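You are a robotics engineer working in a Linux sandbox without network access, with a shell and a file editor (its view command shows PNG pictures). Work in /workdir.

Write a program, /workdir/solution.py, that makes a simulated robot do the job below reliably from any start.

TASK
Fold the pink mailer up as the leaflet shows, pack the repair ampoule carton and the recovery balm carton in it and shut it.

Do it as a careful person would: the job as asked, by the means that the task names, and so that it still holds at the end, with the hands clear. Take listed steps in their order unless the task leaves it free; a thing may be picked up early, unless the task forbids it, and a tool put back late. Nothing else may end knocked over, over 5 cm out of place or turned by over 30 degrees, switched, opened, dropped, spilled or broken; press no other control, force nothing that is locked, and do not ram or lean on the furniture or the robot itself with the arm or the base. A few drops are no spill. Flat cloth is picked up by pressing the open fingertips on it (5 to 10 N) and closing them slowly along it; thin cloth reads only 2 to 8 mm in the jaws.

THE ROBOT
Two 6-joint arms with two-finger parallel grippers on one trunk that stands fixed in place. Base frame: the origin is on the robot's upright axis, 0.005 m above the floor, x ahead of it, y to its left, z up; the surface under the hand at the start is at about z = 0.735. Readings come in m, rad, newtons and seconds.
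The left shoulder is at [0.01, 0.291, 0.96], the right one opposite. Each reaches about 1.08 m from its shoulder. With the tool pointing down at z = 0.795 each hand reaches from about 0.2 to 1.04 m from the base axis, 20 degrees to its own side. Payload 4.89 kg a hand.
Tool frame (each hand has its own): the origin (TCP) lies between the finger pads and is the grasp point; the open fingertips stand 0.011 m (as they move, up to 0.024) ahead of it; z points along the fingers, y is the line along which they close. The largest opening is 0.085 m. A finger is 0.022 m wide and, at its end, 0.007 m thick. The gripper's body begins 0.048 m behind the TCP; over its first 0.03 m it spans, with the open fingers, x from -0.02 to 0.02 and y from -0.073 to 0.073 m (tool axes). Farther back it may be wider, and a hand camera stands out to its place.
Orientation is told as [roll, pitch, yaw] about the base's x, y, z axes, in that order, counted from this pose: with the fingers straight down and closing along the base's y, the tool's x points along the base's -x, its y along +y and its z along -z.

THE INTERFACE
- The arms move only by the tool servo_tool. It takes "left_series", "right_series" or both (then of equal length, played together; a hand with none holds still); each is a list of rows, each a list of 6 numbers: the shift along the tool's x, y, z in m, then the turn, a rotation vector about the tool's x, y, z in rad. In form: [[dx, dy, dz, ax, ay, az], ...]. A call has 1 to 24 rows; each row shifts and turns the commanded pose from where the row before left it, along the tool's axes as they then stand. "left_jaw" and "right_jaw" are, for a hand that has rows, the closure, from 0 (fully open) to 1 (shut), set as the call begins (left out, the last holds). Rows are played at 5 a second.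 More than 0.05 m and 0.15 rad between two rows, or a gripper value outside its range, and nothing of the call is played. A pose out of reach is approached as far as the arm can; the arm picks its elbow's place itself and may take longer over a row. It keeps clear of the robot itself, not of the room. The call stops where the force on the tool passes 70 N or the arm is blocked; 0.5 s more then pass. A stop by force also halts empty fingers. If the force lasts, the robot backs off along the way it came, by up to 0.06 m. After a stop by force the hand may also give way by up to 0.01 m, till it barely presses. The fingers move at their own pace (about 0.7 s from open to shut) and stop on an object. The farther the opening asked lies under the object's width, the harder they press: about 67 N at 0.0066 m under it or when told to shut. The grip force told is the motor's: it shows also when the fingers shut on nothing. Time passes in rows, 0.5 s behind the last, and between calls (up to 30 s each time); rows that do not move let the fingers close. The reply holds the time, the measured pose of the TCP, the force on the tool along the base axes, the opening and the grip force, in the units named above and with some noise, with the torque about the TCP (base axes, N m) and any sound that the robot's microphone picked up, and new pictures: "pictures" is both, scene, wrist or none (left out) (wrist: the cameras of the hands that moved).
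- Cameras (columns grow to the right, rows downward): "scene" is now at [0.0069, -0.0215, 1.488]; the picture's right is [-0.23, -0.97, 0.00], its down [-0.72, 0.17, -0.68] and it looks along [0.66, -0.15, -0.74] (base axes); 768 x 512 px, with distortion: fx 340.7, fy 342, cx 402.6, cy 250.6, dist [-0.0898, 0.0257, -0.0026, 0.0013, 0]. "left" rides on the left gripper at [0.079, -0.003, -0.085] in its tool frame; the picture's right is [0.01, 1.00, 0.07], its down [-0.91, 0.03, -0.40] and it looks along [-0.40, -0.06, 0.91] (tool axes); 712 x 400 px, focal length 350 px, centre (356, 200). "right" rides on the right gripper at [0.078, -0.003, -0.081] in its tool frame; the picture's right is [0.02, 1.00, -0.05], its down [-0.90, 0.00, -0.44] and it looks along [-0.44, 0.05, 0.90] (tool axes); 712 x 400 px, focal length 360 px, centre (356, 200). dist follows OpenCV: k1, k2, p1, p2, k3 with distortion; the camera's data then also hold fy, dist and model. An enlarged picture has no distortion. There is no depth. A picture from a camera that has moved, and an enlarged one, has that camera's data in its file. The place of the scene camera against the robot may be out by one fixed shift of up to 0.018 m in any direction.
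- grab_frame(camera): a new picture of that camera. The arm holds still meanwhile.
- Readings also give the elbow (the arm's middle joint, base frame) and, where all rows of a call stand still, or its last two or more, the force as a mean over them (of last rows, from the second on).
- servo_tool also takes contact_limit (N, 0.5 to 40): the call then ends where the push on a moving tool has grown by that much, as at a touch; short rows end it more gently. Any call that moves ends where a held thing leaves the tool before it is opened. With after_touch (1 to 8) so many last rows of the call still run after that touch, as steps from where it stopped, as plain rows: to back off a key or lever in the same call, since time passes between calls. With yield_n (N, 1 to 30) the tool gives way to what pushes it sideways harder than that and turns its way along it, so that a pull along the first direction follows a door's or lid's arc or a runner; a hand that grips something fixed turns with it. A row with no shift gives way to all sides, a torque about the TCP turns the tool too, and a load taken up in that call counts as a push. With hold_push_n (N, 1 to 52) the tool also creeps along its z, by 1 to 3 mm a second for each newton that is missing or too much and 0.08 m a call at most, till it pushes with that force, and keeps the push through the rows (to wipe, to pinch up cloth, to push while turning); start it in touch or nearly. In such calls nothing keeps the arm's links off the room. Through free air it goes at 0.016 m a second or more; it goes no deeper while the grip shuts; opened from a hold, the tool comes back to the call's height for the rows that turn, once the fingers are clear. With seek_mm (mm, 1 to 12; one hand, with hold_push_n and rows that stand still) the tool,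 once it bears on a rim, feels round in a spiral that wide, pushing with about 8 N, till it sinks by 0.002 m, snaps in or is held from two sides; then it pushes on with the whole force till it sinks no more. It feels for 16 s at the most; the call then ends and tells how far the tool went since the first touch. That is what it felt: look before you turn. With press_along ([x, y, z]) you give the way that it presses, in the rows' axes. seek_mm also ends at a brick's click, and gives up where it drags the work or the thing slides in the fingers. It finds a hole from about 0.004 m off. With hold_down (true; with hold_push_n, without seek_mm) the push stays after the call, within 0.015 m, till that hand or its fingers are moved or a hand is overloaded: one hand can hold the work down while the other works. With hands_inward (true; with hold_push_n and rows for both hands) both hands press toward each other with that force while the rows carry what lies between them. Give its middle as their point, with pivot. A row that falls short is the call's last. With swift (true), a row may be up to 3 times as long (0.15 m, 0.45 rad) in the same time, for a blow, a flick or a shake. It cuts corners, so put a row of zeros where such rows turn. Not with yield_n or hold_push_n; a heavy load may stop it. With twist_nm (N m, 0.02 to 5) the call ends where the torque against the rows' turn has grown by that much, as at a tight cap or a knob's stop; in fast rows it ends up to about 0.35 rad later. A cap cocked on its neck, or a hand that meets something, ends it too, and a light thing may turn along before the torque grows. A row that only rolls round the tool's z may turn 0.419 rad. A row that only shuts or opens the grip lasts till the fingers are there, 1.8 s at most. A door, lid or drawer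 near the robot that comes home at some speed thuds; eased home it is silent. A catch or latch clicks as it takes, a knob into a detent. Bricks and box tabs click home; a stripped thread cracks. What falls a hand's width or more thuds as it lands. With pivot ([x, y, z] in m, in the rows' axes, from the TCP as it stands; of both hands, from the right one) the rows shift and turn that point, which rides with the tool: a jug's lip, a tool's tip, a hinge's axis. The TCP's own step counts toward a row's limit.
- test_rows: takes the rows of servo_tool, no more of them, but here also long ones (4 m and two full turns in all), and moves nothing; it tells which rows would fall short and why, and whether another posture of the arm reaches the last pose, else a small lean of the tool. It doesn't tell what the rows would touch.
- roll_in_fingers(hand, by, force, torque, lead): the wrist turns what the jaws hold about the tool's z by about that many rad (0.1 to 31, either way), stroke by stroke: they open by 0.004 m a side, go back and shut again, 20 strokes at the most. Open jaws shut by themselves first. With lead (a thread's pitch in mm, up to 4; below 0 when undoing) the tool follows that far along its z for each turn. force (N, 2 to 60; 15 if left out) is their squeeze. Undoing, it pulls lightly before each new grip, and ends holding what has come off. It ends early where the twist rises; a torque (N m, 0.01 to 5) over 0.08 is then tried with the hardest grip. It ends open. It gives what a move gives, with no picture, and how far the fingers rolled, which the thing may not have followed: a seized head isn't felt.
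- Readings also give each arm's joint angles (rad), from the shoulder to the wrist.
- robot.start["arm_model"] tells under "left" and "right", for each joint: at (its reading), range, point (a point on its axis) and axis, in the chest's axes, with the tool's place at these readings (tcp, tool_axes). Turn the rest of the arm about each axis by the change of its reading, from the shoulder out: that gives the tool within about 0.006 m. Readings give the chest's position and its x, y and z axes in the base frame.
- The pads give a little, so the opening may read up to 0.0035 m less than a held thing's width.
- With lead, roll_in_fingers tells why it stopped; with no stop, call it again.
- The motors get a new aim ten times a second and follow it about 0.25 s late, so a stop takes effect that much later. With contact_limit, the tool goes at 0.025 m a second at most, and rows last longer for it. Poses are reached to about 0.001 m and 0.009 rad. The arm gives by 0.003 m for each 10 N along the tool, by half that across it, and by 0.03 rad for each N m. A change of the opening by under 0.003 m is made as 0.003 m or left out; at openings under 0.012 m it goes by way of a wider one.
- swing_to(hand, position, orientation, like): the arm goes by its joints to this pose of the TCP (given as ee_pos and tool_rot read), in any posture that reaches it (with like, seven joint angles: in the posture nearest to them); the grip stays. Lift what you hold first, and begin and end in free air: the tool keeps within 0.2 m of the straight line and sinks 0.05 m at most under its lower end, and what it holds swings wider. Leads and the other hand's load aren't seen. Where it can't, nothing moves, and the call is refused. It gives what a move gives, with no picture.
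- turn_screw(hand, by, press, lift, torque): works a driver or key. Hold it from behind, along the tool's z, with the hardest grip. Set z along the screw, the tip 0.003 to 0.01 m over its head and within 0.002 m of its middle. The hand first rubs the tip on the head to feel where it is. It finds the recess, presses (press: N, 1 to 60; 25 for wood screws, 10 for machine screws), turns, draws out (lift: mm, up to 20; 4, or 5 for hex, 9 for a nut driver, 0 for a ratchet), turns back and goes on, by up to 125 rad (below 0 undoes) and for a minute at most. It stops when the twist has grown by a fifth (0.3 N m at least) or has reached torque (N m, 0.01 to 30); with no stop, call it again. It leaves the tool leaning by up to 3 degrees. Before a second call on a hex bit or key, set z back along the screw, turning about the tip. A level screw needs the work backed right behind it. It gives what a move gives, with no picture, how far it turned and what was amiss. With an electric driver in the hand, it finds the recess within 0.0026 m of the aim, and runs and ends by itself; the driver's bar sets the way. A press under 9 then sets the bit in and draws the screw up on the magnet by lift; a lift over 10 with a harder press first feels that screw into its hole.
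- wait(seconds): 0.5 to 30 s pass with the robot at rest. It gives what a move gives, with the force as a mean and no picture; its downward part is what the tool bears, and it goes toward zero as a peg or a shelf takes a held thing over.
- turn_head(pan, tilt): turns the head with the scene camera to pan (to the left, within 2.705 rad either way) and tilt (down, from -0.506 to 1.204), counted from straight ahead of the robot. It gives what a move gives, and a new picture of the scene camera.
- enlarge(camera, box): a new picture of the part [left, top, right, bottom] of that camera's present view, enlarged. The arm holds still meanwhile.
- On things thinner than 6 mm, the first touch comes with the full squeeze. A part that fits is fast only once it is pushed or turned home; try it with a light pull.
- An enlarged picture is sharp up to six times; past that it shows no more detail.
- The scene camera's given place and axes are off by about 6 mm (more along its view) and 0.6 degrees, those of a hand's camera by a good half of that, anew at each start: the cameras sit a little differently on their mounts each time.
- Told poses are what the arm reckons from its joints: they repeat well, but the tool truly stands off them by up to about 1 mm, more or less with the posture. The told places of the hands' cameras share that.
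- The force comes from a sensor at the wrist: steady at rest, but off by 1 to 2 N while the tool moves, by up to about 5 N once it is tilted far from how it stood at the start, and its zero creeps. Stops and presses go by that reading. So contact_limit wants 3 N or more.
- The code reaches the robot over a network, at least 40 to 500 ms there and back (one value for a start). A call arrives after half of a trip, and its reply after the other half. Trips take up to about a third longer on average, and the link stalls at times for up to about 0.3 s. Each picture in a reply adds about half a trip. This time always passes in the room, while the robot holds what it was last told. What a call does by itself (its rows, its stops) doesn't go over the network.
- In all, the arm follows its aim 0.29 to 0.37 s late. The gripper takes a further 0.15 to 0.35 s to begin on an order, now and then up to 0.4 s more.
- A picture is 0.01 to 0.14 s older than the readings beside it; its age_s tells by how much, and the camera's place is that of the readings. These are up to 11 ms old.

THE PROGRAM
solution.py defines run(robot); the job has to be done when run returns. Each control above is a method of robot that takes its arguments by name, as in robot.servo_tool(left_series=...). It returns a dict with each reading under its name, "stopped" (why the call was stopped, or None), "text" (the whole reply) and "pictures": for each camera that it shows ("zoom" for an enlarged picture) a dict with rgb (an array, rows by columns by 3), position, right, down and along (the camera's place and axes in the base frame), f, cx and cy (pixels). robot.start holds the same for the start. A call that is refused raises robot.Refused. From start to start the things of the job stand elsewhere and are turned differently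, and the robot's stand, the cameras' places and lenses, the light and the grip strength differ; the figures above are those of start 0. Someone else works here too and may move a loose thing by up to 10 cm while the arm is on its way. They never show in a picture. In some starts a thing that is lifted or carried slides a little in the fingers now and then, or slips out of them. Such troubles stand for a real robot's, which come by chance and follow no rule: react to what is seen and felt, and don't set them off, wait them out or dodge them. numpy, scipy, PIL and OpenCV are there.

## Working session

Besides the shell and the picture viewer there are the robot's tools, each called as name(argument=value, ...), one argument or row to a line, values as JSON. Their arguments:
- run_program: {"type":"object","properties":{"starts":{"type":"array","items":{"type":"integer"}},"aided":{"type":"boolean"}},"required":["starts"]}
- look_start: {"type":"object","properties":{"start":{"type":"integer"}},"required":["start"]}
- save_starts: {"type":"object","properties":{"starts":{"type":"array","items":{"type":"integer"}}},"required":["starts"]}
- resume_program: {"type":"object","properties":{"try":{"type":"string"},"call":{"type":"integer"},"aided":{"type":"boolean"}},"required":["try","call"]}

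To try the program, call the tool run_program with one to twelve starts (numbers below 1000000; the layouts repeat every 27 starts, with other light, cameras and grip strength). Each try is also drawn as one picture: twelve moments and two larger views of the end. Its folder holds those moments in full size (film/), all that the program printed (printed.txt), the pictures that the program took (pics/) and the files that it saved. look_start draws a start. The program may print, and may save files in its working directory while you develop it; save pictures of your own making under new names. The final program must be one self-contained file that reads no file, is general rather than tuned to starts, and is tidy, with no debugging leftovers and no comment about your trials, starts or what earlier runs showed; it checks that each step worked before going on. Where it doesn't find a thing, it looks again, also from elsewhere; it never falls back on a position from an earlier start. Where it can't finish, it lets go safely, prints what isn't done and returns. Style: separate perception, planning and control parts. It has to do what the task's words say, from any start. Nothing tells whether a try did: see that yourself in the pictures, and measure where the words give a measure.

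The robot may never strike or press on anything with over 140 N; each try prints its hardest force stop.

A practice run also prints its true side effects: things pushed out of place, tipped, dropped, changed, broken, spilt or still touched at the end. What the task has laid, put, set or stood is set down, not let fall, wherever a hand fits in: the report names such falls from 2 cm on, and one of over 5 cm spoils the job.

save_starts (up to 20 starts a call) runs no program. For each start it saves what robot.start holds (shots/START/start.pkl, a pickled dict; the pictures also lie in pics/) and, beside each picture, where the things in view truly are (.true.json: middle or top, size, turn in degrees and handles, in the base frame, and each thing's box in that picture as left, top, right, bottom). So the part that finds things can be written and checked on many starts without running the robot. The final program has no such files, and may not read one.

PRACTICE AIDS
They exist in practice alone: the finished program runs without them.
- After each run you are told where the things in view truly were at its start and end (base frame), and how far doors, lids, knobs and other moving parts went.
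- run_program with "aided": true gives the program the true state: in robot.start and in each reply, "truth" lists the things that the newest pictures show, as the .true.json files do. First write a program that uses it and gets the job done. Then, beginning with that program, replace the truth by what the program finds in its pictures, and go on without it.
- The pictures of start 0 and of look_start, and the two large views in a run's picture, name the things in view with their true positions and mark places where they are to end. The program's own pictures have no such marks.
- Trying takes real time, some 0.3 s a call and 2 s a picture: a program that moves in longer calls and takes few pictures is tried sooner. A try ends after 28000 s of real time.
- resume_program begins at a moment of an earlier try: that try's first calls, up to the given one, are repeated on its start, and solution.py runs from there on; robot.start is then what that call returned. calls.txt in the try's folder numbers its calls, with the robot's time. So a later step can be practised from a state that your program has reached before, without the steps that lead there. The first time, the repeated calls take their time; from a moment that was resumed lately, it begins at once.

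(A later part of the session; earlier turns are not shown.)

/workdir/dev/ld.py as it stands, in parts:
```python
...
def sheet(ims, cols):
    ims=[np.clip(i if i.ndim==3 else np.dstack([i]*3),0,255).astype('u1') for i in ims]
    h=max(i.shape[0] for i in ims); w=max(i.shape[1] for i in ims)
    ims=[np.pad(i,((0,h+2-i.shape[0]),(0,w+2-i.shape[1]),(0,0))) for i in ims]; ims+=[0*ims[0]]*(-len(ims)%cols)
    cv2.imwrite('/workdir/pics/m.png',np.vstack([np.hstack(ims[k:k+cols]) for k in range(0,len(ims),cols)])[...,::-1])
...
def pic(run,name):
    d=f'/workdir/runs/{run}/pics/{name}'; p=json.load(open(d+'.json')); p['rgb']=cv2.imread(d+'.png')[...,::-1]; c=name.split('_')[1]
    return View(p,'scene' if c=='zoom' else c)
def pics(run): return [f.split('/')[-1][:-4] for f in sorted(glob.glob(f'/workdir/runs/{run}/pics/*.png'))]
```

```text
truly, parts that move: pink mailer right front ear turns from 90 (shut) to 0 (open) degrees: -0 at the start, -0 to 145.7 on the way, 89.5 at the end; pink mailer left inner wall turns from 90 (shut) to 0 (open) degrees: 0 at the start, 0 to 108.9 on the way, 89.9 at the end; pink mailer left wall top turns from 90 (shut) to 0 (open) degrees: 0 at the start, 0 to 99.6 on the way, 89.5 at the end; pink mailer left front ear turns from 90 (shut) to 0 (open) degrees: -0 at the start, -0 to 142.7 on the way, 89.5 at the end; pink mailer left outer wall turns from 90 (shut) to 0 (open) degrees: -0 at the start, -0 to 90.4 on the way, 89.6 at the end; pink mailer front wall turns from 90 (shut) to 0 (open) degrees: 0 at the start, -3.3 to 90.3 on the way, 89.3 at the end; pink mailer right inner wall turns from 90 (shut) to 0 (open) degrees: 0 at the start, 0 to 109 on the way, 88.1 at the end; pink mailer right wall top turns from 90 (shut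) to 0 (open) degrees: 0 at the start, 0 to 99.6 on the way, 91.2 at the end
Trouble trying to pack the recovery balm carton: a move stopped in row 9 (right hand): the held thing left the tool; the commanded pose is now the measured one
The mailer is folded, packed and shut.

start 98: the program ran to its end; ended at 726 s after 336 calls; force stops 0; side effects: none; picture: runs/092_start98/film.png
truly, at the start (base frame, m): pink mailer middle [0.724, 0.033, 0.733], turned -50.0 degrees; repair ampoule carton middle [0.72, 0.389, 0.742], turned -77.0 degrees; pink mailer inside top [0.727, 0.035, 0.735], turned -50.0 degrees; recovery balm carton middle [0.864, -0.208, 0.742], turned -70.0 degrees; pink mailer right front ear middle [0.731, -0.107, 0.733], turned to -0.0 degrees (shut 90.0, open 0.0); pink mailer front wall middle [0.658, -0.022, 0.733], turned to 0.0 degrees (shut 90.0, open 0.0); pink mailer left inner wall middle [0.601, 0.179, 0.733], turned to 0.0 degrees (shut 90.0, open 0.0); pink mailer left wall top middle [0.623, 0.153, 0.733], turned to 0.0 degrees (shut 90.0, open 0.0); pink mailer left back ear middle [0.717, 0.172, 0.733], turned to 0.0 degrees (shut 90.0, open 0.0); pink mailer left lid wing middle [0.788, 0.22, 0.733], turned to 0.0 degrees (shut 90.0, open 0.0); pink mailer left front ear middle [0.588, 0.064, 0.733], turned to -0.0 degrees (shut 90.0, open 0.0); pink mailer right outer wall middle [0.802, -0.061, 0.733], turned to -0.0 degrees (shut 90.0, open 0.0); pink mailer left outer wall middle [0.645, 0.127, 0.733], turned to -0.0 degrees (shut 90.0, open 0.0); pink mailer right wall top middle [0.825, -0.088, 0.733], turned to 0.0 degrees (shut 90.0, open 0.0); pink mailer right inner wall middle [0.847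, -0.114, 0.733], turned to 0.0 degrees (shut 90.0, open 0.0)
truly, at the end (base frame, m): pink mailer middle [0.67, 0.025, 0.733], turned -80.0 degrees; pink mailer left wall top middle [0.654, 0.111, 0.796], turned to 92.2 degrees (shut 90.0, open 0.0); pink mailer right wall top middle [0.685, -0.061, 0.796], turned to 93.7 degrees (shut 90.0, open 0.0); pink mailer left front ear middle [0.624, 0.106, 0.764], turned to 89.5 degrees (shut 90.0, open 0.0); pink mailer left outer wall middle [0.654, 0.115, 0.765], turned to 89.6 degrees (shut 90.0, open 0.0); pink mailer right front ear middle [0.655, -0.067, 0.764], turned to 89.5 degrees (shut 90.0, open 0.0); pink mailer right outer wall middle [0.686, -0.065, 0.765], turned to 89.6 degrees (shut 90.0, open 0.0); pink mailer left inner wall middle [0.655, 0.108, 0.765], turned to 87.1 degrees (shut 90.0, open 0.0); pink mailer right inner wall middle [0.684, -0.058, 0.765], turned to 85.6 degrees (shut 90.0, open 0.0); pink mailer left lid wing middle [0.657, 0.101, 0.771], turned to 96.2 degrees (shut 90.0, open 0.0); pink mailer right lid wing middle [0.684, -0.051, 0.771], turned to 95.2 degrees (shut 90.0, open 0.0); pink mailer lid middle [0.67, 0.025, 0.794], turned to 91.3 degrees (shut 90.0, open 0.0); pink mailer front wall middle [0.616, 0.015, 0.765], turned to 89.2 degrees (shut 90.0, open 0.0); pink mailer tuck flap middle [0.619, 0.016, 0.764], turned to 88.3 degrees (shut 90.0, open 0.0); blue plug middle [0.942, -0.402, 0.739], turned 98.0 degrees; pink mailer back wall middle [0.722, 0.034, 0.765], turned to 91.2 degrees (shut 90.0, open 0.0)
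truly, parts that move: pink mailer right front ear turns from 90 (shut) to 0 (open) degrees: -0 at the start, -0 to 141.1 on the way, 89.5 at the end; pink mailer front wall turns from 90 (shut) to 0 (open) degrees: 0 at the start, -3.3 to 90.3 on the way, 89.2 at the end; pink mailer left inner wall turns from 90 (shut) to 0 (open) degrees: 0 at the start, 0 to 107.8 on the way, 87.1 at the end; pink mailer left wall top turns from 90 (shut) to 0 (open) degrees: 0 at the start, 0 to 99.4 on the way, 92.2 at the end; pink mailer left back ear turns from 90 (shut) to 0 (open) degrees: 0 at the start, 0 to 143.3 on the way, 89.5 at the end; pink mailer left lid wing turns from 90 (shut) to 0 (open) degrees: 0 at the start, 0 to 170.7 on the way, 96.2 at the end; pink mailer left front ear turns from 90 (shut) to 0 (open) degrees: -0 at the start, -0 to 144.4 on the way, 89.5 at the end; pink mailer right outer wall turns from 90 (shut) to 0 (open) degrees: -0 at the start, -0 to 90.4 on the way, 89.6 at the end
Trouble trying to pack the repair ampoule carton: a move stopped in row 10 (left hand): the held thing left the tool; the commanded pose is now the measured one
The mailer is folded, packed and shut.

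start 82: the program ran to its end; ended at 740 s after 314 calls; force stops 0; side effects: none; picture: runs/092_start82/film.png
truly, at the start (base frame, m): pink mailer middle [0.778, 0.11, 0.744], turned -73.0 degrees; repair ampoule carton middle [0.782, 0.453, 0.752], turned -56.0 degrees; pink mailer inside top [0.782, 0.112, 0.745], turned -73.0 degrees; recovery balm carton middle [0.91, -0.185, 0.752], turned -84.0 degrees; pink mailer left inner wall middle [0.724, 0.294, 0.744], turned to 0.0 degrees (shut 90.0, open 0.0); pink mailer left wall top middle [0.734, 0.261, 0.744], turned to 0.0 degrees (shut 90.0, open 0.0); pink mailer left front ear middle [0.666, 0.193, 0.744], turned to -0.0 degrees (shut 90.0, open 0.0); pink mailer left outer wall middle [0.744, 0.228, 0.744], turned to -0.0 degrees (shut 90.0, open 0.0); pink mailer left back ear middle [0.827, 0.241, 0.744], turned to 0.0 degrees (shut 90.0, open 0.0); pink mailer front wall middle [0.697, 0.086, 0.744], turned to 0.0 degrees (shut 90.0, open 0.0); pink mailer left lid wing middle [0.912, 0.257, 0.744], turned to 0.0 degrees (shut 90.0, open 0.0); pink mailer back wall middle [0.861, 0.135, 0.744], turned to -0.0 degrees (shut 90.0, open 0.0); pink mailer lid middle [0.941, 0.159, 0.744], turned to -0.0 degrees (shut 90.0, open 0.0); pink mailer right front ear middle [0.729, -0.02, 0.744], turned to -0.0 degrees (shut 90.0, open 0.0)
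truly, at the end (base frame, m): pink mailer middle [0.728, 0.073, 0.744], turned -82.0 degrees; pink mailer right wall top middle [0.74, -0.014, 0.807], turned to 93.3 degrees (shut 90.0, open 0.0); pink mailer left wall top middle [0.716, 0.159, 0.807], turned to 93.6 degrees (shut 90.0, open 0.0); pink mailer right front ear middle [0.71, -0.018, 0.774], turned to 89.5 degrees (shut 90.0, open 0.0); pink mailer right outer wall middle [0.741, -0.018, 0.775], turned to 89.6 degrees (shut 90.0, open 0.0); pink mailer left front ear middle [0.686, 0.155, 0.774], turned to 89.5 degrees (shut 90.0, open 0.0); pink mailer left outer wall middle [0.716, 0.163, 0.775], turned to 89.6 degrees (shut 90.0, open 0.0); pink mailer right inner wall middle [0.74, -0.011, 0.775], turned to 86.0 degrees (shut 90.0, open 0.0); pink mailer left inner wall middle [0.717, 0.156, 0.775], turned to 85.7 degrees (shut 90.0, open 0.0); pink mailer right lid wing middle [0.74, -0.003, 0.781], turned to 96.5 degrees (shut 90.0, open 0.0); pink mailer left lid wing middle [0.719, 0.149, 0.781], turned to 95.5 degrees (shut 90.0, open 0.0); pink mailer lid middle [0.729, 0.073, 0.804], turned to 91.4 degrees (shut 90.0, open 0.0); pink mailer front wall middle [0.674, 0.065, 0.775], turned to 89.3 degrees (shut 90.0, open 0.0); pink mailer tuck flap middle [0.677, 0.065, 0.774], turned to 88.2 degrees (shut 90.0, open 0.0); pink mailer back wall middle [0.781, 0.08, 0.775], turned to 91.1 degrees (shut 90.0, open 0.0); blue plug middle [1.024, -0.312, 0.749], turned 100.0 degrees
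truly, parts that move: pink mailer left inner wall turns from 90 (shut) to 0 (open) degrees: 0 at the start, 0 to 98.8 on the way, 85.7 at the end; pink mailer left wall top turns from 90 (shut) to 0 (open) degrees: 0 at the start, 0 to 99.2 on the way, 93.6 at the end; pink mailer left front ear turns from 90 (shut) to 0 (open) degrees: -0 at the start, -0 to 141.6 on the way, 89.5 at the end; pink mailer left outer wall turns from 90 (shut) to 0 (open) degrees: -0 at the start, -0 to 90.4 on the way, 89.6 at the end; pink mailer left back ear turns from 90 (shut) to 0 (open) degrees: 0 at the start, 0 to 141.4 on the way, 89.5 at the end; pink mailer front wall turns from 90 (shut) to 0 (open) degrees: 0 at the start, -3.1 to 90.1 on the way, 89.3 at the end; pink mailer left lid wing turns from 90 (shut) to 0 (open) degrees: 0 at the start, 0 to 172 on the way, 95.5 at the end; pink mailer back wall turns from 90 (shut) to 0 (open) degrees: -0 at the start, -0.4 to 103.3 on the way, 91.1 at the end
Trouble trying to pack the recovery balm carton: a move stopped in row 11 (right hand): the held thing left the tool; the commanded pose is now the measured one
The mailer is folded, packed and shut.

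start 83: the program ran to its end; ended at 645 s after 297 calls; force stops 0; side effects: none; picture: runs/092_start83/film.png
truly, at the start (base frame, m): pink mailer middle [0.715, -0.109, 0.75], turned -99.0 degrees; repair ampoule carton middle [0.79, 0.272, 0.758], turned -100.0 degrees; pink mailer inside top [0.719, -0.11, 0.752], turned -99.0 degrees; recovery balm carton middle [0.767, -0.42, 0.758], turned -106.0 degrees; pink mailer left front ear middle [0.649, 0.014, 0.75], turned to -0.0 degrees (shut 90.0, open 0.0); pink mailer right inner wall middle [0.685, -0.298, 0.75], turned to 0.0 degrees (shut 90.0, open 0.0); pink mailer right wall top middle [0.69, -0.264, 0.75], turned to 0.0 degrees (shut 90.0, open 0.0); pink mailer left inner wall middle [0.745, 0.08, 0.75], turned to 0.0 degrees (shut 90.0, open 0.0); pink mailer right outer wall middle [0.696, -0.23, 0.75], turned to -0.0 degrees (shut 90.0, open 0.0); pink mailer left wall top middle [0.739, 0.047, 0.75], turned to 0.0 degrees (shut 90.0, open 0.0); pink mailer left outer wall middle [0.734, 0.012, 0.75], turned to -0.0 degrees (shut 90.0, open 0.0); pink mailer right front ear middle [0.614, -0.206, 0.75], turned to -0.0 degrees (shut 90.0, open 0.0); pink mailer front wall middle [0.631, -0.096, 0.75], turned to 0.0 degrees (shut 90.0, open 0.0); pink mailer right back ear middle [0.781, -0.232, 0.75], turned to 0.0 degrees (shut 90.0, open 0.0); blue plug middle [0.796, -0.555, 0.756], turned -77.0 degrees; yellow plug middle [0.822, -0.541, 0.756], turned 82.0 degrees
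truly, at the end (base frame, m): pink mailer middle [0.66, -0.013, 0.75], turned -92.0 degrees; repair ampoule carton middle [0.67, 0.02, 0.761], turned -91.0 degrees; pink mailer inside top [0.664, -0.013, 0.752], turned -92.0 degrees; recovery balm carton middle [0.664, -0.047, 0.761], turned -93.0 degrees; pink mailer right wall top middle [0.658, -0.101, 0.813], turned to 92.6 degrees (shut 90.0, open 0.0); pink mailer left wall top middle [0.662, 0.074, 0.814], turned to 86.3 degrees (shut 90.0, open 0.0); pink mailer right front ear middle [0.627, -0.1, 0.781], turned to 89.5 degrees (shut 90.0, open 0.0); pink mailer left front ear middle [0.632, 0.075, 0.781], turned to 89.5 degrees (shut 90.0, open 0.0); pink mailer right outer wall middle [0.657, -0.104, 0.782], turned to 89.6 degrees (shut 90.0, open 0.0); pink mailer left outer wall middle [0.662, 0.078, 0.782], turned to 89.6 degrees (shut 90.0, open 0.0); pink mailer left inner wall middle [0.662, 0.071, 0.783], turned to 93.0 degrees (shut 90.0, open 0.0); pink mailer right inner wall middle [0.658, -0.097, 0.782], turned to 86.7 degrees (shut 90.0, open 0.0); pink mailer right lid wing middle [0.659, -0.091, 0.788], turned to 93.8 degrees (shut 90.0, open 0.0); pink mailer left lid wing middle [0.663, 0.065, 0.788], turned to 93.6 degrees (shut 90.0, open 0.0); pink mailer right back ear middle [0.687, -0.102, 0.78], turned to 89.5 degrees (shut 90.0, open 0.0); pink mailer lid middle [0.66, -0.013, 0.811], turned to 91.4 degrees (shut 90.0, open 0.0)
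truly, parts that move: pink mailer left front ear turns from 90 (shut) to 0 (open) degrees: -0 at the start, -0 to 144 on the way, 89.5 at the end; pink mailer right inner wall turns from 90 (shut) to 0 (open) degrees: 0 at the start, 0 to 104.3 on the way, 86.7 at the end; pink mailer right wall top turns from 90 (shut) to 0 (open) degrees: 0 at the start, 0 to 99.5 on the way, 92.6 at the end; pink mailer left inner wall turns from 90 (shut) to 0 (open) degrees: 0 at the start, 0 to 103 on the way, 93 at the end; pink mailer right outer wall turns from 90 (shut) to 0 (open) degrees: -0 at the start, -0 to 90.4 on the way, 89.6 at the end; pink mailer left wall top turns from 90 (shut) to 0 (open) degrees: 0 at the start, 0 to 99.4 on the way, 86.3 at the end; pink mailer left outer wall turns from 90 (shut) to 0 (open) degrees: -0 at the start, -0 to 90.4 on the way, 89.6 at the end; pink mailer right front ear turns from 90 (shut) to 0 (open) degrees: -0 at the start, -0 to 142.9 on the way, 89.5 at the end
The mailer is folded, packed and shut.

start 86: the program ran to its end; ended at 710 s after 293 calls; force stops 0; side effects: none; picture: runs/092_start86/film.png
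truly, at the start (base frame, m): pink mailer middle [0.737, -0.131, 0.745], turned -77.0 degrees; repair ampoule carton middle [0.821, 0.168, 0.753], turned -122.0 degrees; pink mailer inside top [0.741, -0.13, 0.747], turned -77.0 degrees; recovery balm carton middle [0.684, -0.45, 0.753], turned -130.0 degrees; pink mailer right front ear middle [0.68, -0.258, 0.745], turned to -0.0 degrees (shut 90.0, open 0.0); pink mailer right inner wall middle [0.779, -0.318, 0.745], turned to 0.0 degrees (shut 90.0, open 0.0); pink mailer right wall top middle [0.772, -0.285, 0.745], turned to 0.0 degrees (shut 90.0, open 0.0); pink mailer left inner wall middle [0.696, 0.056, 0.745], turned to 0.0 degrees (shut 90.0, open 0.0); pink mailer right outer wall middle [0.764, -0.251, 0.745], turned to -0.0 degrees (shut 90.0, open 0.0); pink mailer left wall top middle [0.703, 0.023, 0.745], turned to 0.0 degrees (shut 90.0, open 0.0); pink mailer left front ear middle [0.631, -0.041, 0.745], turned to -0.0 degrees (shut 90.0, open 0.0); pink mailer front wall middle [0.654, -0.15, 0.745], turned to 0.0 degrees (shut 90.0, open 0.0); pink mailer left outer wall middle [0.711, -0.011, 0.745], turned to -0.0 degrees (shut 90.0, open 0.0); blue plug middle [0.776, -0.643, 0.75], turned 70.0 degrees; yellow plug middle [0.804, -0.633, 0.75], turned 71.0 degrees; pink mailer right back ear middle [0.844, -0.221, 0.745], turned to 0.0 degrees (shut 90.0, open 0.0)
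truly, at the end (base frame, m): pink mailer middle [0.705, -0.107, 0.745], turned -90.0 degrees; repair ampoule carton middle [0.713, -0.074, 0.756], turned -89.0 degrees; pink mailer inside top [0.709, -0.107, 0.747], turned -90.0 degrees; pink mailer left wall top middle [0.706, -0.019, 0.808], turned to 93.4 degrees (shut 90.0, open 0.0); pink mailer right wall top middle [0.705, -0.194, 0.809], turned to 88.7 degrees (shut 90.0, open 0.0); pink mailer left front ear middle [0.675, -0.019, 0.776], turned to 89.5 degrees (shut 90.0, open 0.0); pink mailer right front ear middle [0.675, -0.194, 0.776], turned to 89.5 degrees (shut 90.0, open 0.0); pink mailer left outer wall middle [0.706, -0.015, 0.777], turned to 89.6 degrees (shut 90.0, open 0.0); pink mailer right outer wall middle [0.705, -0.198, 0.777], turned to 89.6 degrees (shut 90.0, open 0.0); pink mailer left inner wall middle [0.706, -0.023, 0.777], turned to 85.9 degrees (shut 90.0, open 0.0); pink mailer right inner wall middle [0.705, -0.19, 0.778], turned to 90.6 degrees (shut 90.0, open 0.0); pink mailer left lid wing middle [0.707, -0.03, 0.783], turned to 97.1 degrees (shut 90.0, open 0.0); pink mailer right lid wing middle [0.707, -0.183, 0.783], turned to 96.3 degrees (shut 90.0, open 0.0); pink mailer right back ear middle [0.735, -0.194, 0.775], turned to 89.5 degrees (shut 90.0, open 0.0); blue plug middle [0.776, -0.643, 0.75], turned 70.0 degrees; yellow plug middle [0.804, -0.633, 0.75], turned 71.0 degrees
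truly, parts that move: pink mailer right front ear turns from 90 (shut) to 0 (open) degrees: -0 at the start, -0 to 143.5 on the way, 89.5 at the end; pink mailer right inner wall turns from 90 (shut) to 0 (open) degrees: 0 at the start, 0 to 99.5 on the way, 90.6 at the end; pink mailer right wall top turns from 90 (shut) to 0 (open) degrees: 0 at the start, 0 to 99.5 on the way, 88.7 at the end; pink mailer left inner wall turns from 90 (shut) to 0 (open) degrees: 0 at the start, 0 to 104.1 on the way, 85.9 at the end; pink mailer right outer wall turns from 90 (shut) to 0 (open) degrees: -0 at the start, -0 to 90.4 on the way, 89.6 at the end; pink mailer left wall top turns from 90 (shut) to 0 (open) degrees: 0 at the start, 0 to 99.5 on the way, 93.4 at the end; pink mailer left front ear turns from 90 (shut) to 0 (open) degrees: -0 at the start, -0 to 144.4 on the way, 89.5 at the end; pink mailer front wall turns from 90 (shut) to 0 (open) degrees: 0 at the start, -3.4 to 90.2 on the way, 89.3 at the end
The mailer is folded, packed and shut.

start 87: the program ran to its end; ended at 635 s after 294 calls; force stops 0; side effects: none; picture: runs/092_start87/film.png
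truly, at the start (base frame, m): pink mailer middle [0.687, -0.269, 0.733], turned -80.0 degrees; repair ampoule carton middle [0.77, 0.078, 0.742], turned -132.0 degrees; pink mailer inside top [0.691, -0.269, 0.735], turned -80.0 degrees; recovery balm carton middle [0.671, -0.535, 0.74], turned -112.0 degrees; pink mailer right front ear middle [0.624, -0.394, 0.733], turned to -0.0 degrees (shut 90.0, open 0.0); pink mailer front wall middle [0.603, -0.284, 0.733], turned to 0.0 degrees (shut 90.0, open 0.0); pink mailer right outer wall middle [0.708, -0.39, 0.733], turned to -0.0 degrees (shut 90.0, open 0.0); pink mailer right wall top middle [0.715, -0.424, 0.733], turned to 0.0 degrees (shut 90.0, open 0.0); pink mailer right inner wall middle [0.721, -0.458, 0.733], turned to 0.0 degrees (shut 90.0, open 0.0); pink mailer left front ear middle [0.585, -0.175, 0.733], turned to -0.0 degrees (shut 90.0, open 0.0); pink mailer left inner wall middle [0.653, -0.081, 0.733], turned to 0.0 degrees (shut 90.0, open 0.0); pink mailer left wall top middle [0.659, -0.114, 0.733], turned to 0.0 degrees (shut 90.0, open 0.0); pink mailer right back ear middle [0.789, -0.364, 0.733], turned to 0.0 degrees (shut 90.0, open 0.0); pink mailer left outer wall middle [0.665, -0.149, 0.733], turned to -0.0 degrees (shut 90.0, open 0.0); pink mailer back wall middle [0.771, -0.254, 0.733], turned to -0.0 degrees (shut 90.0, open 0.0); pink mailer left back ear middle [0.75, -0.145, 0.733], turned to 0.0 degrees (shut 90.0, open 0.0)
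truly, at the end (base frame, m): pink mailer middle [0.628, -0.218, 0.733], turned -92.0 degrees; repair ampoule carton middle [0.634, -0.187, 0.745], turned -92.0 degrees; pink mailer inside top [0.632, -0.218, 0.735], turned -92.0 degrees; recovery balm carton middle [0.633, -0.251, 0.743], turned -92.0 degrees; pink mailer left wall top middle [0.631, -0.13, 0.796], turned to 93.3 degrees (shut 90.0, open 0.0); pink mailer right wall top middle [0.626, -0.306, 0.796], turned to 93.8 degrees (shut 90.0, open 0.0); pink mailer left outer wall middle [0.632, -0.127, 0.765], turned to 89.6 degrees (shut 90.0, open 0.0); pink mailer left front ear middle [0.601, -0.129, 0.764], turned to 89.5 degrees (shut 90.0, open 0.0); pink mailer right outer wall middle [0.625, -0.309, 0.765], turned to 89.6 degrees (shut 90.0, open 0.0); pink mailer left lid wing middle [0.63, -0.141, 0.775], turned to 96.3 degrees (shut 90.0, open 0.0); pink mailer left inner wall middle [0.631, -0.134, 0.765], turned to 86.0 degrees (shut 90.0, open 0.0); pink mailer right lid wing middle [0.625, -0.294, 0.775], turned to 97.1 degrees (shut 90.0, open 0.0); pink mailer right inner wall middle [0.626, -0.302, 0.765], turned to 85.5 degrees (shut 90.0, open 0.0); pink mailer right back ear middle [0.655, -0.306, 0.763], turned to 89.5 degrees (shut 90.0, open 0.0); blue plug middle [0.691, -0.744, 0.738], turned 67.0 degrees; yellow plug middle [0.72, -0.734, 0.738], turned 68.0 degrees
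truly, parts that move: pink mailer right front ear turns from 90 (shut) to 0 (open) degrees: -0 at the start, -0 to 142.2 on the way, 89.5 at the end; pink mailer front wall turns from 90 (shut) to 0 (open) degrees: 0 at the start, -3.2 to 90.6 on the way, 89.3 at the end; pink mailer right outer wall turns from 90 (shut) to 0 (open) degrees: -0 at the start, -0 to 90.4 on the way, 89.6 at the end; pink mailer right wall top turns from 90 (shut) to 0 (open) degrees: 0 at the start, 0 to 99.5 on the way, 93.8 at the end; pink mailer right inner wall turns from 90 (shut) to 0 (open) degrees: 0 at the start, 0 to 98.9 on the way, 85.5 at the end; pink mailer left front ear turns from 90 (shut) to 0 (open) degrees: -0 at the start, -0 to 144.5 on the way, 89.5 at the end; pink mailer left inner wall turns from 90 (shut) to 0 (open) degrees: 0 at the start, 0 to 108.7 on the way, 86 at the end; pink mailer left wall top turns from 90 (shut) to 0 (open) degrees: 0 at the start, 0 to 99.5 on the way, 93.3 at the end
The mailer is folded, packed and shut.

start 88: the program ran to its end; ended at 651 s after 293 calls; force stops 0; side effects: none; picture: runs/092_start88/film.png
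truly, at the start (base frame, m): pink mailer middle [0.713, -0.043, 0.735], turned -119.0 degrees; repair ampoule carton middle [0.824, 0.283, 0.743], turned -72.0 degrees; pink mailer inside top [0.716, -0.045, 0.736], turned -119.0 degrees; recovery balm carton middle [0.73, -0.322, 0.743], turned -127.0 degrees; pink mailer left front ear middle [0.693, 0.095, 0.735], turned to -0.0 degrees (shut 90.0, open 0.0); pink mailer right inner wall middle [0.619, -0.21, 0.735], turned to 0.0 degrees (shut 90.0, open 0.0); pink mailer right wall top middle [0.636, -0.18, 0.735], turned to 0.0 degrees (shut 90.0, open 0.0); pink mailer right outer wall middle [0.653, -0.15, 0.735], turned to -0.0 degrees (shut 90.0, open 0.0); pink mailer right back ear middle [0.732, -0.181, 0.735], turned to 0.0 degrees (shut 90.0, open 0.0); pink mailer front wall middle [0.638, -0.002, 0.735], turned to 0.0 degrees (shut 90.0, open 0.0); pink mailer left wall top middle [0.789, 0.094, 0.735], turned to 0.0 degrees (shut 90.0, open 0.0); pink mailer left inner wall middle [0.806, 0.124, 0.735], turned to 0.0 degrees (shut 90.0, open 0.0); pink mailer left outer wall middle [0.772, 0.064, 0.735], turned to -0.0 degrees (shut 90.0, open 0.0); pink mailer right front ear middle [0.585, -0.099, 0.735], turned to -0.0 degrees (shut 90.0, open 0.0); pink mailer right lid wing middle [0.811, -0.215, 0.735], turned to 0.0 degrees (shut 90.0, open 0.0); pink mailer back wall middle [0.787, -0.085, 0.735], turned to -0.0 degrees (shut 90.0, open 0.0)
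truly, at the end (base frame, m): pink mailer middle [0.683, 0.006, 0.735], turned -91.0 degrees; repair ampoule carton middle [0.69, 0.041, 0.746], turned -91.0 degrees; pink mailer inside top [0.687, 0.006, 0.736], turned -91.0 degrees; pink mailer left wall top middle [0.685, 0.093, 0.798], turned to 89.9 degrees (shut 90.0, open 0.0); pink mailer right wall top middle [0.682, -0.082, 0.798], turned to 88.9 degrees (shut 90.0, open 0.0); pink mailer left front ear middle [0.654, 0.094, 0.765], turned to 89.5 degrees (shut 90.0, open 0.0); pink mailer left outer wall middle [0.685, 0.097, 0.766], turned to 89.6 degrees (shut 90.0, open 0.0); pink mailer right front ear middle [0.652, -0.082, 0.765], turned to 89.5 degrees (shut 90.0, open 0.0); pink mailer right outer wall middle [0.682, -0.085, 0.766], turned to 89.6 degrees (shut 90.0, open 0.0); pink mailer left inner wall middle [0.684, 0.09, 0.767], turned to 89.4 degrees (shut 90.0, open 0.0); pink mailer right inner wall middle [0.682, -0.078, 0.767], turned to 90.4 degrees (shut 90.0, open 0.0); pink mailer left lid wing middle [0.686, 0.083, 0.772], turned to 94.9 degrees (shut 90.0, open 0.0); pink mailer right lid wing middle [0.683, -0.072, 0.772], turned to 95.6 degrees (shut 90.0, open 0.0); pink mailer right back ear middle [0.712, -0.082, 0.764], turned to 89.5 degrees (shut 90.0, open 0.0); pink mailer lid middle [0.684, 0.006, 0.795], turned to 91.4 degrees (shut 90.0, open 0.0); pink mailer front wall middle [0.629, 0.006, 0.766], turned to 89.2 degrees (shut 90.0, open 0.0)
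truly, parts that move: pink mailer left front ear turns from 90 (shut) to 0 (open) degrees: -0 at the start, -0 to 143.9 on the way, 89.5 at the end; pink mailer right inner wall turns from 90 (shut) to 0 (open) degrees: 0 at the start, 0 to 109.2 on the way, 90.4 at the end; pink mailer right wall top turns from 90 (shut) to 0 (open) degrees: 0 at the start, 0 to 99.6 on the way, 88.9 at the end; pink mailer right outer wall turns from 90 (shut) to 0 (open) degrees: -0 at the start, -0 to 90.4 on the way, 89.6 at the end; pink mailer right back ear turns from 90 (shut) to 0 (open) degrees: 0 at the start, 0 to 139.6 on the way, 89.5 at the end; pink mailer front wall turns from 90 (shut) to 0 (open) degrees: 0 at the start, -3.3 to 90.1 on the way, 89.2 at the end; pink mailer left wall top turns from 90 (shut) to 0 (open) degrees: 0 at the start, 0 to 99.4 on the way, 89.9 at the end; pink mailer left inner wall turns from 90 (shut) to 0 (open) degrees: 0 at the start, 0 to 109.6 on the way, 89.4 at the end
The mailer is folded, packed and shut.

start 91: the program ran to its end; ended at 616 s after 290 calls; force stops 0; side effects: none; picture: runs/092_start91/film.png
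truly, at the start (base frame, m): pink mailer middle [0.757, -0.015, 0.736], turned -84.0 degrees; repair ampoule carton middle [0.885, 0.3, 0.745], turned -120.0 degrees; pink mailer inside top [0.761, -0.015, 0.738], turned -84.0 degrees; recovery balm carton middle [0.8, -0.387, 0.744], turned -98.0 degrees; pink mailer left front ear middle [0.662, 0.087, 0.736], turned to -0.0 degrees (shut 90.0, open 0.0); pink mailer left inner wall middle [0.737, 0.175, 0.736], turned to 0.0 degrees (shut 90.0, open 0.0); pink mailer left wall top middle [0.741, 0.141, 0.736], turned to 0.0 degrees (shut 90.0, open 0.0); pink mailer left outer wall middle [0.744, 0.107, 0.736], turned to -0.0 degrees (shut 90.0, open 0.0); pink mailer front wall middle [0.673, -0.024, 0.736], turned to 0.0 degrees (shut 90.0, open 0.0); pink mailer left back ear middle [0.829, 0.104, 0.736], turned to 0.0 degrees (shut 90.0, open 0.0); pink mailer back wall middle [0.842, -0.006, 0.736], turned to -0.0 degrees (shut 90.0, open 0.0); pink mailer left lid wing middle [0.915, 0.105, 0.736], turned to 0.0 degrees (shut 90.0, open 0.0); pink mailer right front ear middle [0.685, -0.135, 0.736], turned to -0.0 degrees (shut 90.0, open 0.0)
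truly, at the end (base frame, m): pink mailer middle [0.721, 0.006, 0.736], turned -96.0 degrees; repair ampoule carton middle [0.732, 0.04, 0.748], turned -96.0 degrees; pink mailer inside top [0.725, 0.005, 0.738], turned -96.0 degrees; pink mailer left wall top middle [0.731, 0.093, 0.799], turned to 90.1 degrees (shut 90.0, open 0.0); pink mailer right wall top middle [0.712, -0.082, 0.8], turned to 87.6 degrees (shut 90.0, open 0.0); pink mailer left outer wall middle [0.731, 0.096, 0.768], turned to 89.6 degrees (shut 90.0, open 0.0); pink mailer right front ear middle [0.682, -0.078, 0.767], turned to 89.5 degrees (shut 90.0, open 0.0); pink mailer left inner wall middle [0.73, 0.089, 0.768], turned to 89.3 degrees (shut 90.0, open 0.0); pink mailer right outer wall middle [0.712, -0.085, 0.768], turned to 89.6 degrees (shut 90.0, open 0.0); pink mailer left lid wing middle [0.731, 0.083, 0.774], turned to 94.0 degrees (shut 90.0, open 0.0); pink mailer right inner wall middle [0.712, -0.078, 0.769], turned to 91.7 degrees (shut 90.0, open 0.0); pink mailer right lid wing middle [0.714, -0.072, 0.774], turned to 95.2 degrees (shut 90.0, open 0.0); pink mailer right back ear middle [0.741, -0.085, 0.766], turned to 89.5 degrees (shut 90.0, open 0.0); pink mailer lid middle [0.722, 0.005, 0.797], turned to 91.4 degrees (shut 90.0, open 0.0); pink mailer front wall middle [0.667, 0.011, 0.768], turned to 89.3 degrees (shut 90.0, open 0.0); pink mailer tuck flap middle [0.67, 0.011, 0.767], turned to 88.2 degrees (shut 90.0, open 0.0)
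truly, parts that move: pink mailer left front ear turns from 90 (shut) to 0 (open) degrees: -0 at the start, -0 to 144.9 on the way, 89.5 at the end; pink mailer left inner wall turns from 90 (shut) to 0 (open) degrees: 0 at the start, 0 to 109.1 on the way, 89.3 at the end; pink mailer left wall top turns from 90 (shut) to 0 (open) degrees: 0 at the start, 0 to 94 on the way, 90.1 at the end; pink mailer left outer wall turns from 90 (shut) to 0 (open) degrees: -0 at the start, -0 to 90.4 on the way, 89.6 at the end; pink mailer front wall turns from 90 (shut) to 0 (open) degrees: 0 at the start, -3.2 to 90.3 on the way, 89.3 at the end; pink mailer left back ear turns from 90 (shut) to 0 (open) degrees: 0 at the start, 0 to 142.9 on the way, 89.5 at the end; pink mailer back wall turns from 90 (shut) to 0 (open) degrees: -0 at the start, -0.4 to 103.5 on the way, 91.1 at the end; pink mailer left lid wing turns from 90 (shut) to 0 (open) degrees: 0 at the start, 0 to 169.1 on the way, 94 at the end
The mailer is folded, packed and shut.
```

```bash
cd /workdir && cmp solution.py dev/old/final_092.py && echo same; ls; ls -d runs/* tries/* 2>/dev/null | tail -15; cat dev/ld.py
```

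```text
same
__pycache__
dev
pics
runs
shots
solution.py
start0
runs/090_start17
runs/090_start58
runs/090_start81
runs/090_start90
runs/091_start90
runs/092_start119
runs/092_start144
runs/092_start82
runs/092_start83
runs/092_start85
runs/092_start86
runs/092_start87
runs/092_start88
runs/092_start91
runs/092_start98
import pickle, json, glob
exec(''.join(open(f).read() for f in sorted(glob.glob('/workdir/dev/src/*.py'))))
np.set_printoptions(suppress=True,precision=2,linewidth=200)
def shot(i):
    s=pickle.load(open(f'/workdir/shots/{i}/start.pkl','rb')); T={}
    for c in ('left','right','scene'): T.update({t['name']:t for t in json.load(open(f'/workdir/shots/{i}/pics/000_{c}.true.json'))['things']})
    m=T['pink mailer']; return s,T,shift(*1000*np.array(m['centre'])-(0,0,2))@turn(Z,m['yaw'])
def sheet(ims, cols):
    ims=[np.clip(i if i.ndim==3 else np.dstack([i]*3),0,255).astype('u1') for i in ims]
    h=max(i.shape[0] for i in ims); w=max(i.shape[1] for i in ims)
    ims=[np.pad(i,((0,h+2-i.shape[0]),(0,w+2-i.shape[1]),(0,0))) for i in ims]; ims+=[0*ims[0]]*(-len(ims)%cols)
    cv2.imwrite('/workdir/pics/m.png',np.vstack([np.hstack(ims[k:k+cols]) for k in range(0,len(ims),cols)])[...,::-1])
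def load(run):
    f=open(glob.glob(f'/workdir/runs/{run}/tape.pkl')[0],'rb'); out=[('start',{},pickle.load(f))]
    try:
        while 1: out.append(pickle.load(f))
    except EOFError: return out
def views(T):
    return [View(p, 'scene' if c=='zoom' else c) for n,k,r in T[1:] if not isinstance(r,str) for c,p in (r.get('pictures') or {}).items()]
def draw(v,F,folds):
    im=np.ascontiguousarray(v.rgb.astype('u1'))
    for f in faces(folds,eye_in(v,F)): cv2.polylines(im,[(v.project(apply(F,f))*16).astype('i4')],True,(0,90,255),1,cv2.LINE_AA,4)
    return im
def truth(r,n): return next((t for t in r.get('truth',[]) if t['name']==n),None)
def tframe(r): m=truth(r,'pink mailer'); return shift(*1000*np.array(m['centre'])-(0,0,2))@turn(Z,m['yaw'])
def pic(run,name):
    d=f'/workdir/runs/{run}/pics/{name}'; p=json.load(open(d+'.json')); p['rgb']=cv2.imread(d+'.png')[...,::-1]; c=name.split('_')[1]
    return View(p,'scene' if c=='zoom' else c)
def pics(run): return [f.split('/')[-1][:-4] for f in sorted(glob.glob(f'/workdir/runs/{run}/pics/*.png'))]
```

```bash
cd /workdir && for s in 87 86 88; do echo == $s; ls runs/092_start$s runs/092_start$s/film; ls runs/092_start$s/pics/*.png | tail -4; cat runs/092_start$s/printed.txt | tail -20; done
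```

```text
== 87
runs/092_start87:
calls.txt
film
film.png
pics
printed.txt
solution.py

runs/092_start87/film:
00_0s.png
01_21s.png
02_51s.png
03_91s.png
04_121s.png
05_155s.png
06_199s.png
07_247s.png
08_313s.png
09_434s.png
10_541s.png
11_635s.png
runs/092_start87/pics/320_right.png
runs/092_start87/pics/330_right.png
runs/092_start87/pics/336_zoom.png
runs/092_start87/pics/338_right.png
The mailer is folded, packed and shut.
== 86
runs/092_start86:
calls.txt
film
film.png
pics
printed.txt
solution.py

runs/092_start86/film:
00_0s.png
01_19s.png
02_63s.png
03_91s.png
04_116s.png
05_154s.png
06_229s.png
07_284s.png
08_359s.png
09_448s.png
10_616s.png
11_710s.png
runs/092_start86/pics/321_right.png
runs/092_start86/pics/330_right.png
runs/092_start86/pics/337_zoom.png
runs/092_start86/pics/339_right.png
The mailer is folded, packed and shut.
== 88
runs/092_start88:
calls.txt
film
film.png
pics
printed.txt
solution.py

runs/092_start88/film:
00_0s.png
01_21s.png
02_45s.png
03_87s.png
04_114s.png
05_151s.png
06_192s.png
07_245s.png
08_310s.png
09_433s.png
10_536s.png
11_651s.png
runs/092_start88/pics/320_right.png
runs/092_start88/pics/330_right.png
runs/092_start88/pics/336_zoom.png
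runs/092_start88/pics/338_right.png
The mailer is folded, packed and shut.
```

```bash
cd /workdir/dev && python -c "
from ld import *
ims=[]
for s in (87,86,88):
    r=f'092_start{s}'; p=pics(r)
    ims+= [pic(r,p[-1]).rgb, cv2.resize(pic(r,p[-2]).rgb.astype('u1'),(600,400))]
sheet(ims,2)
"
```

```text
(no output)
```

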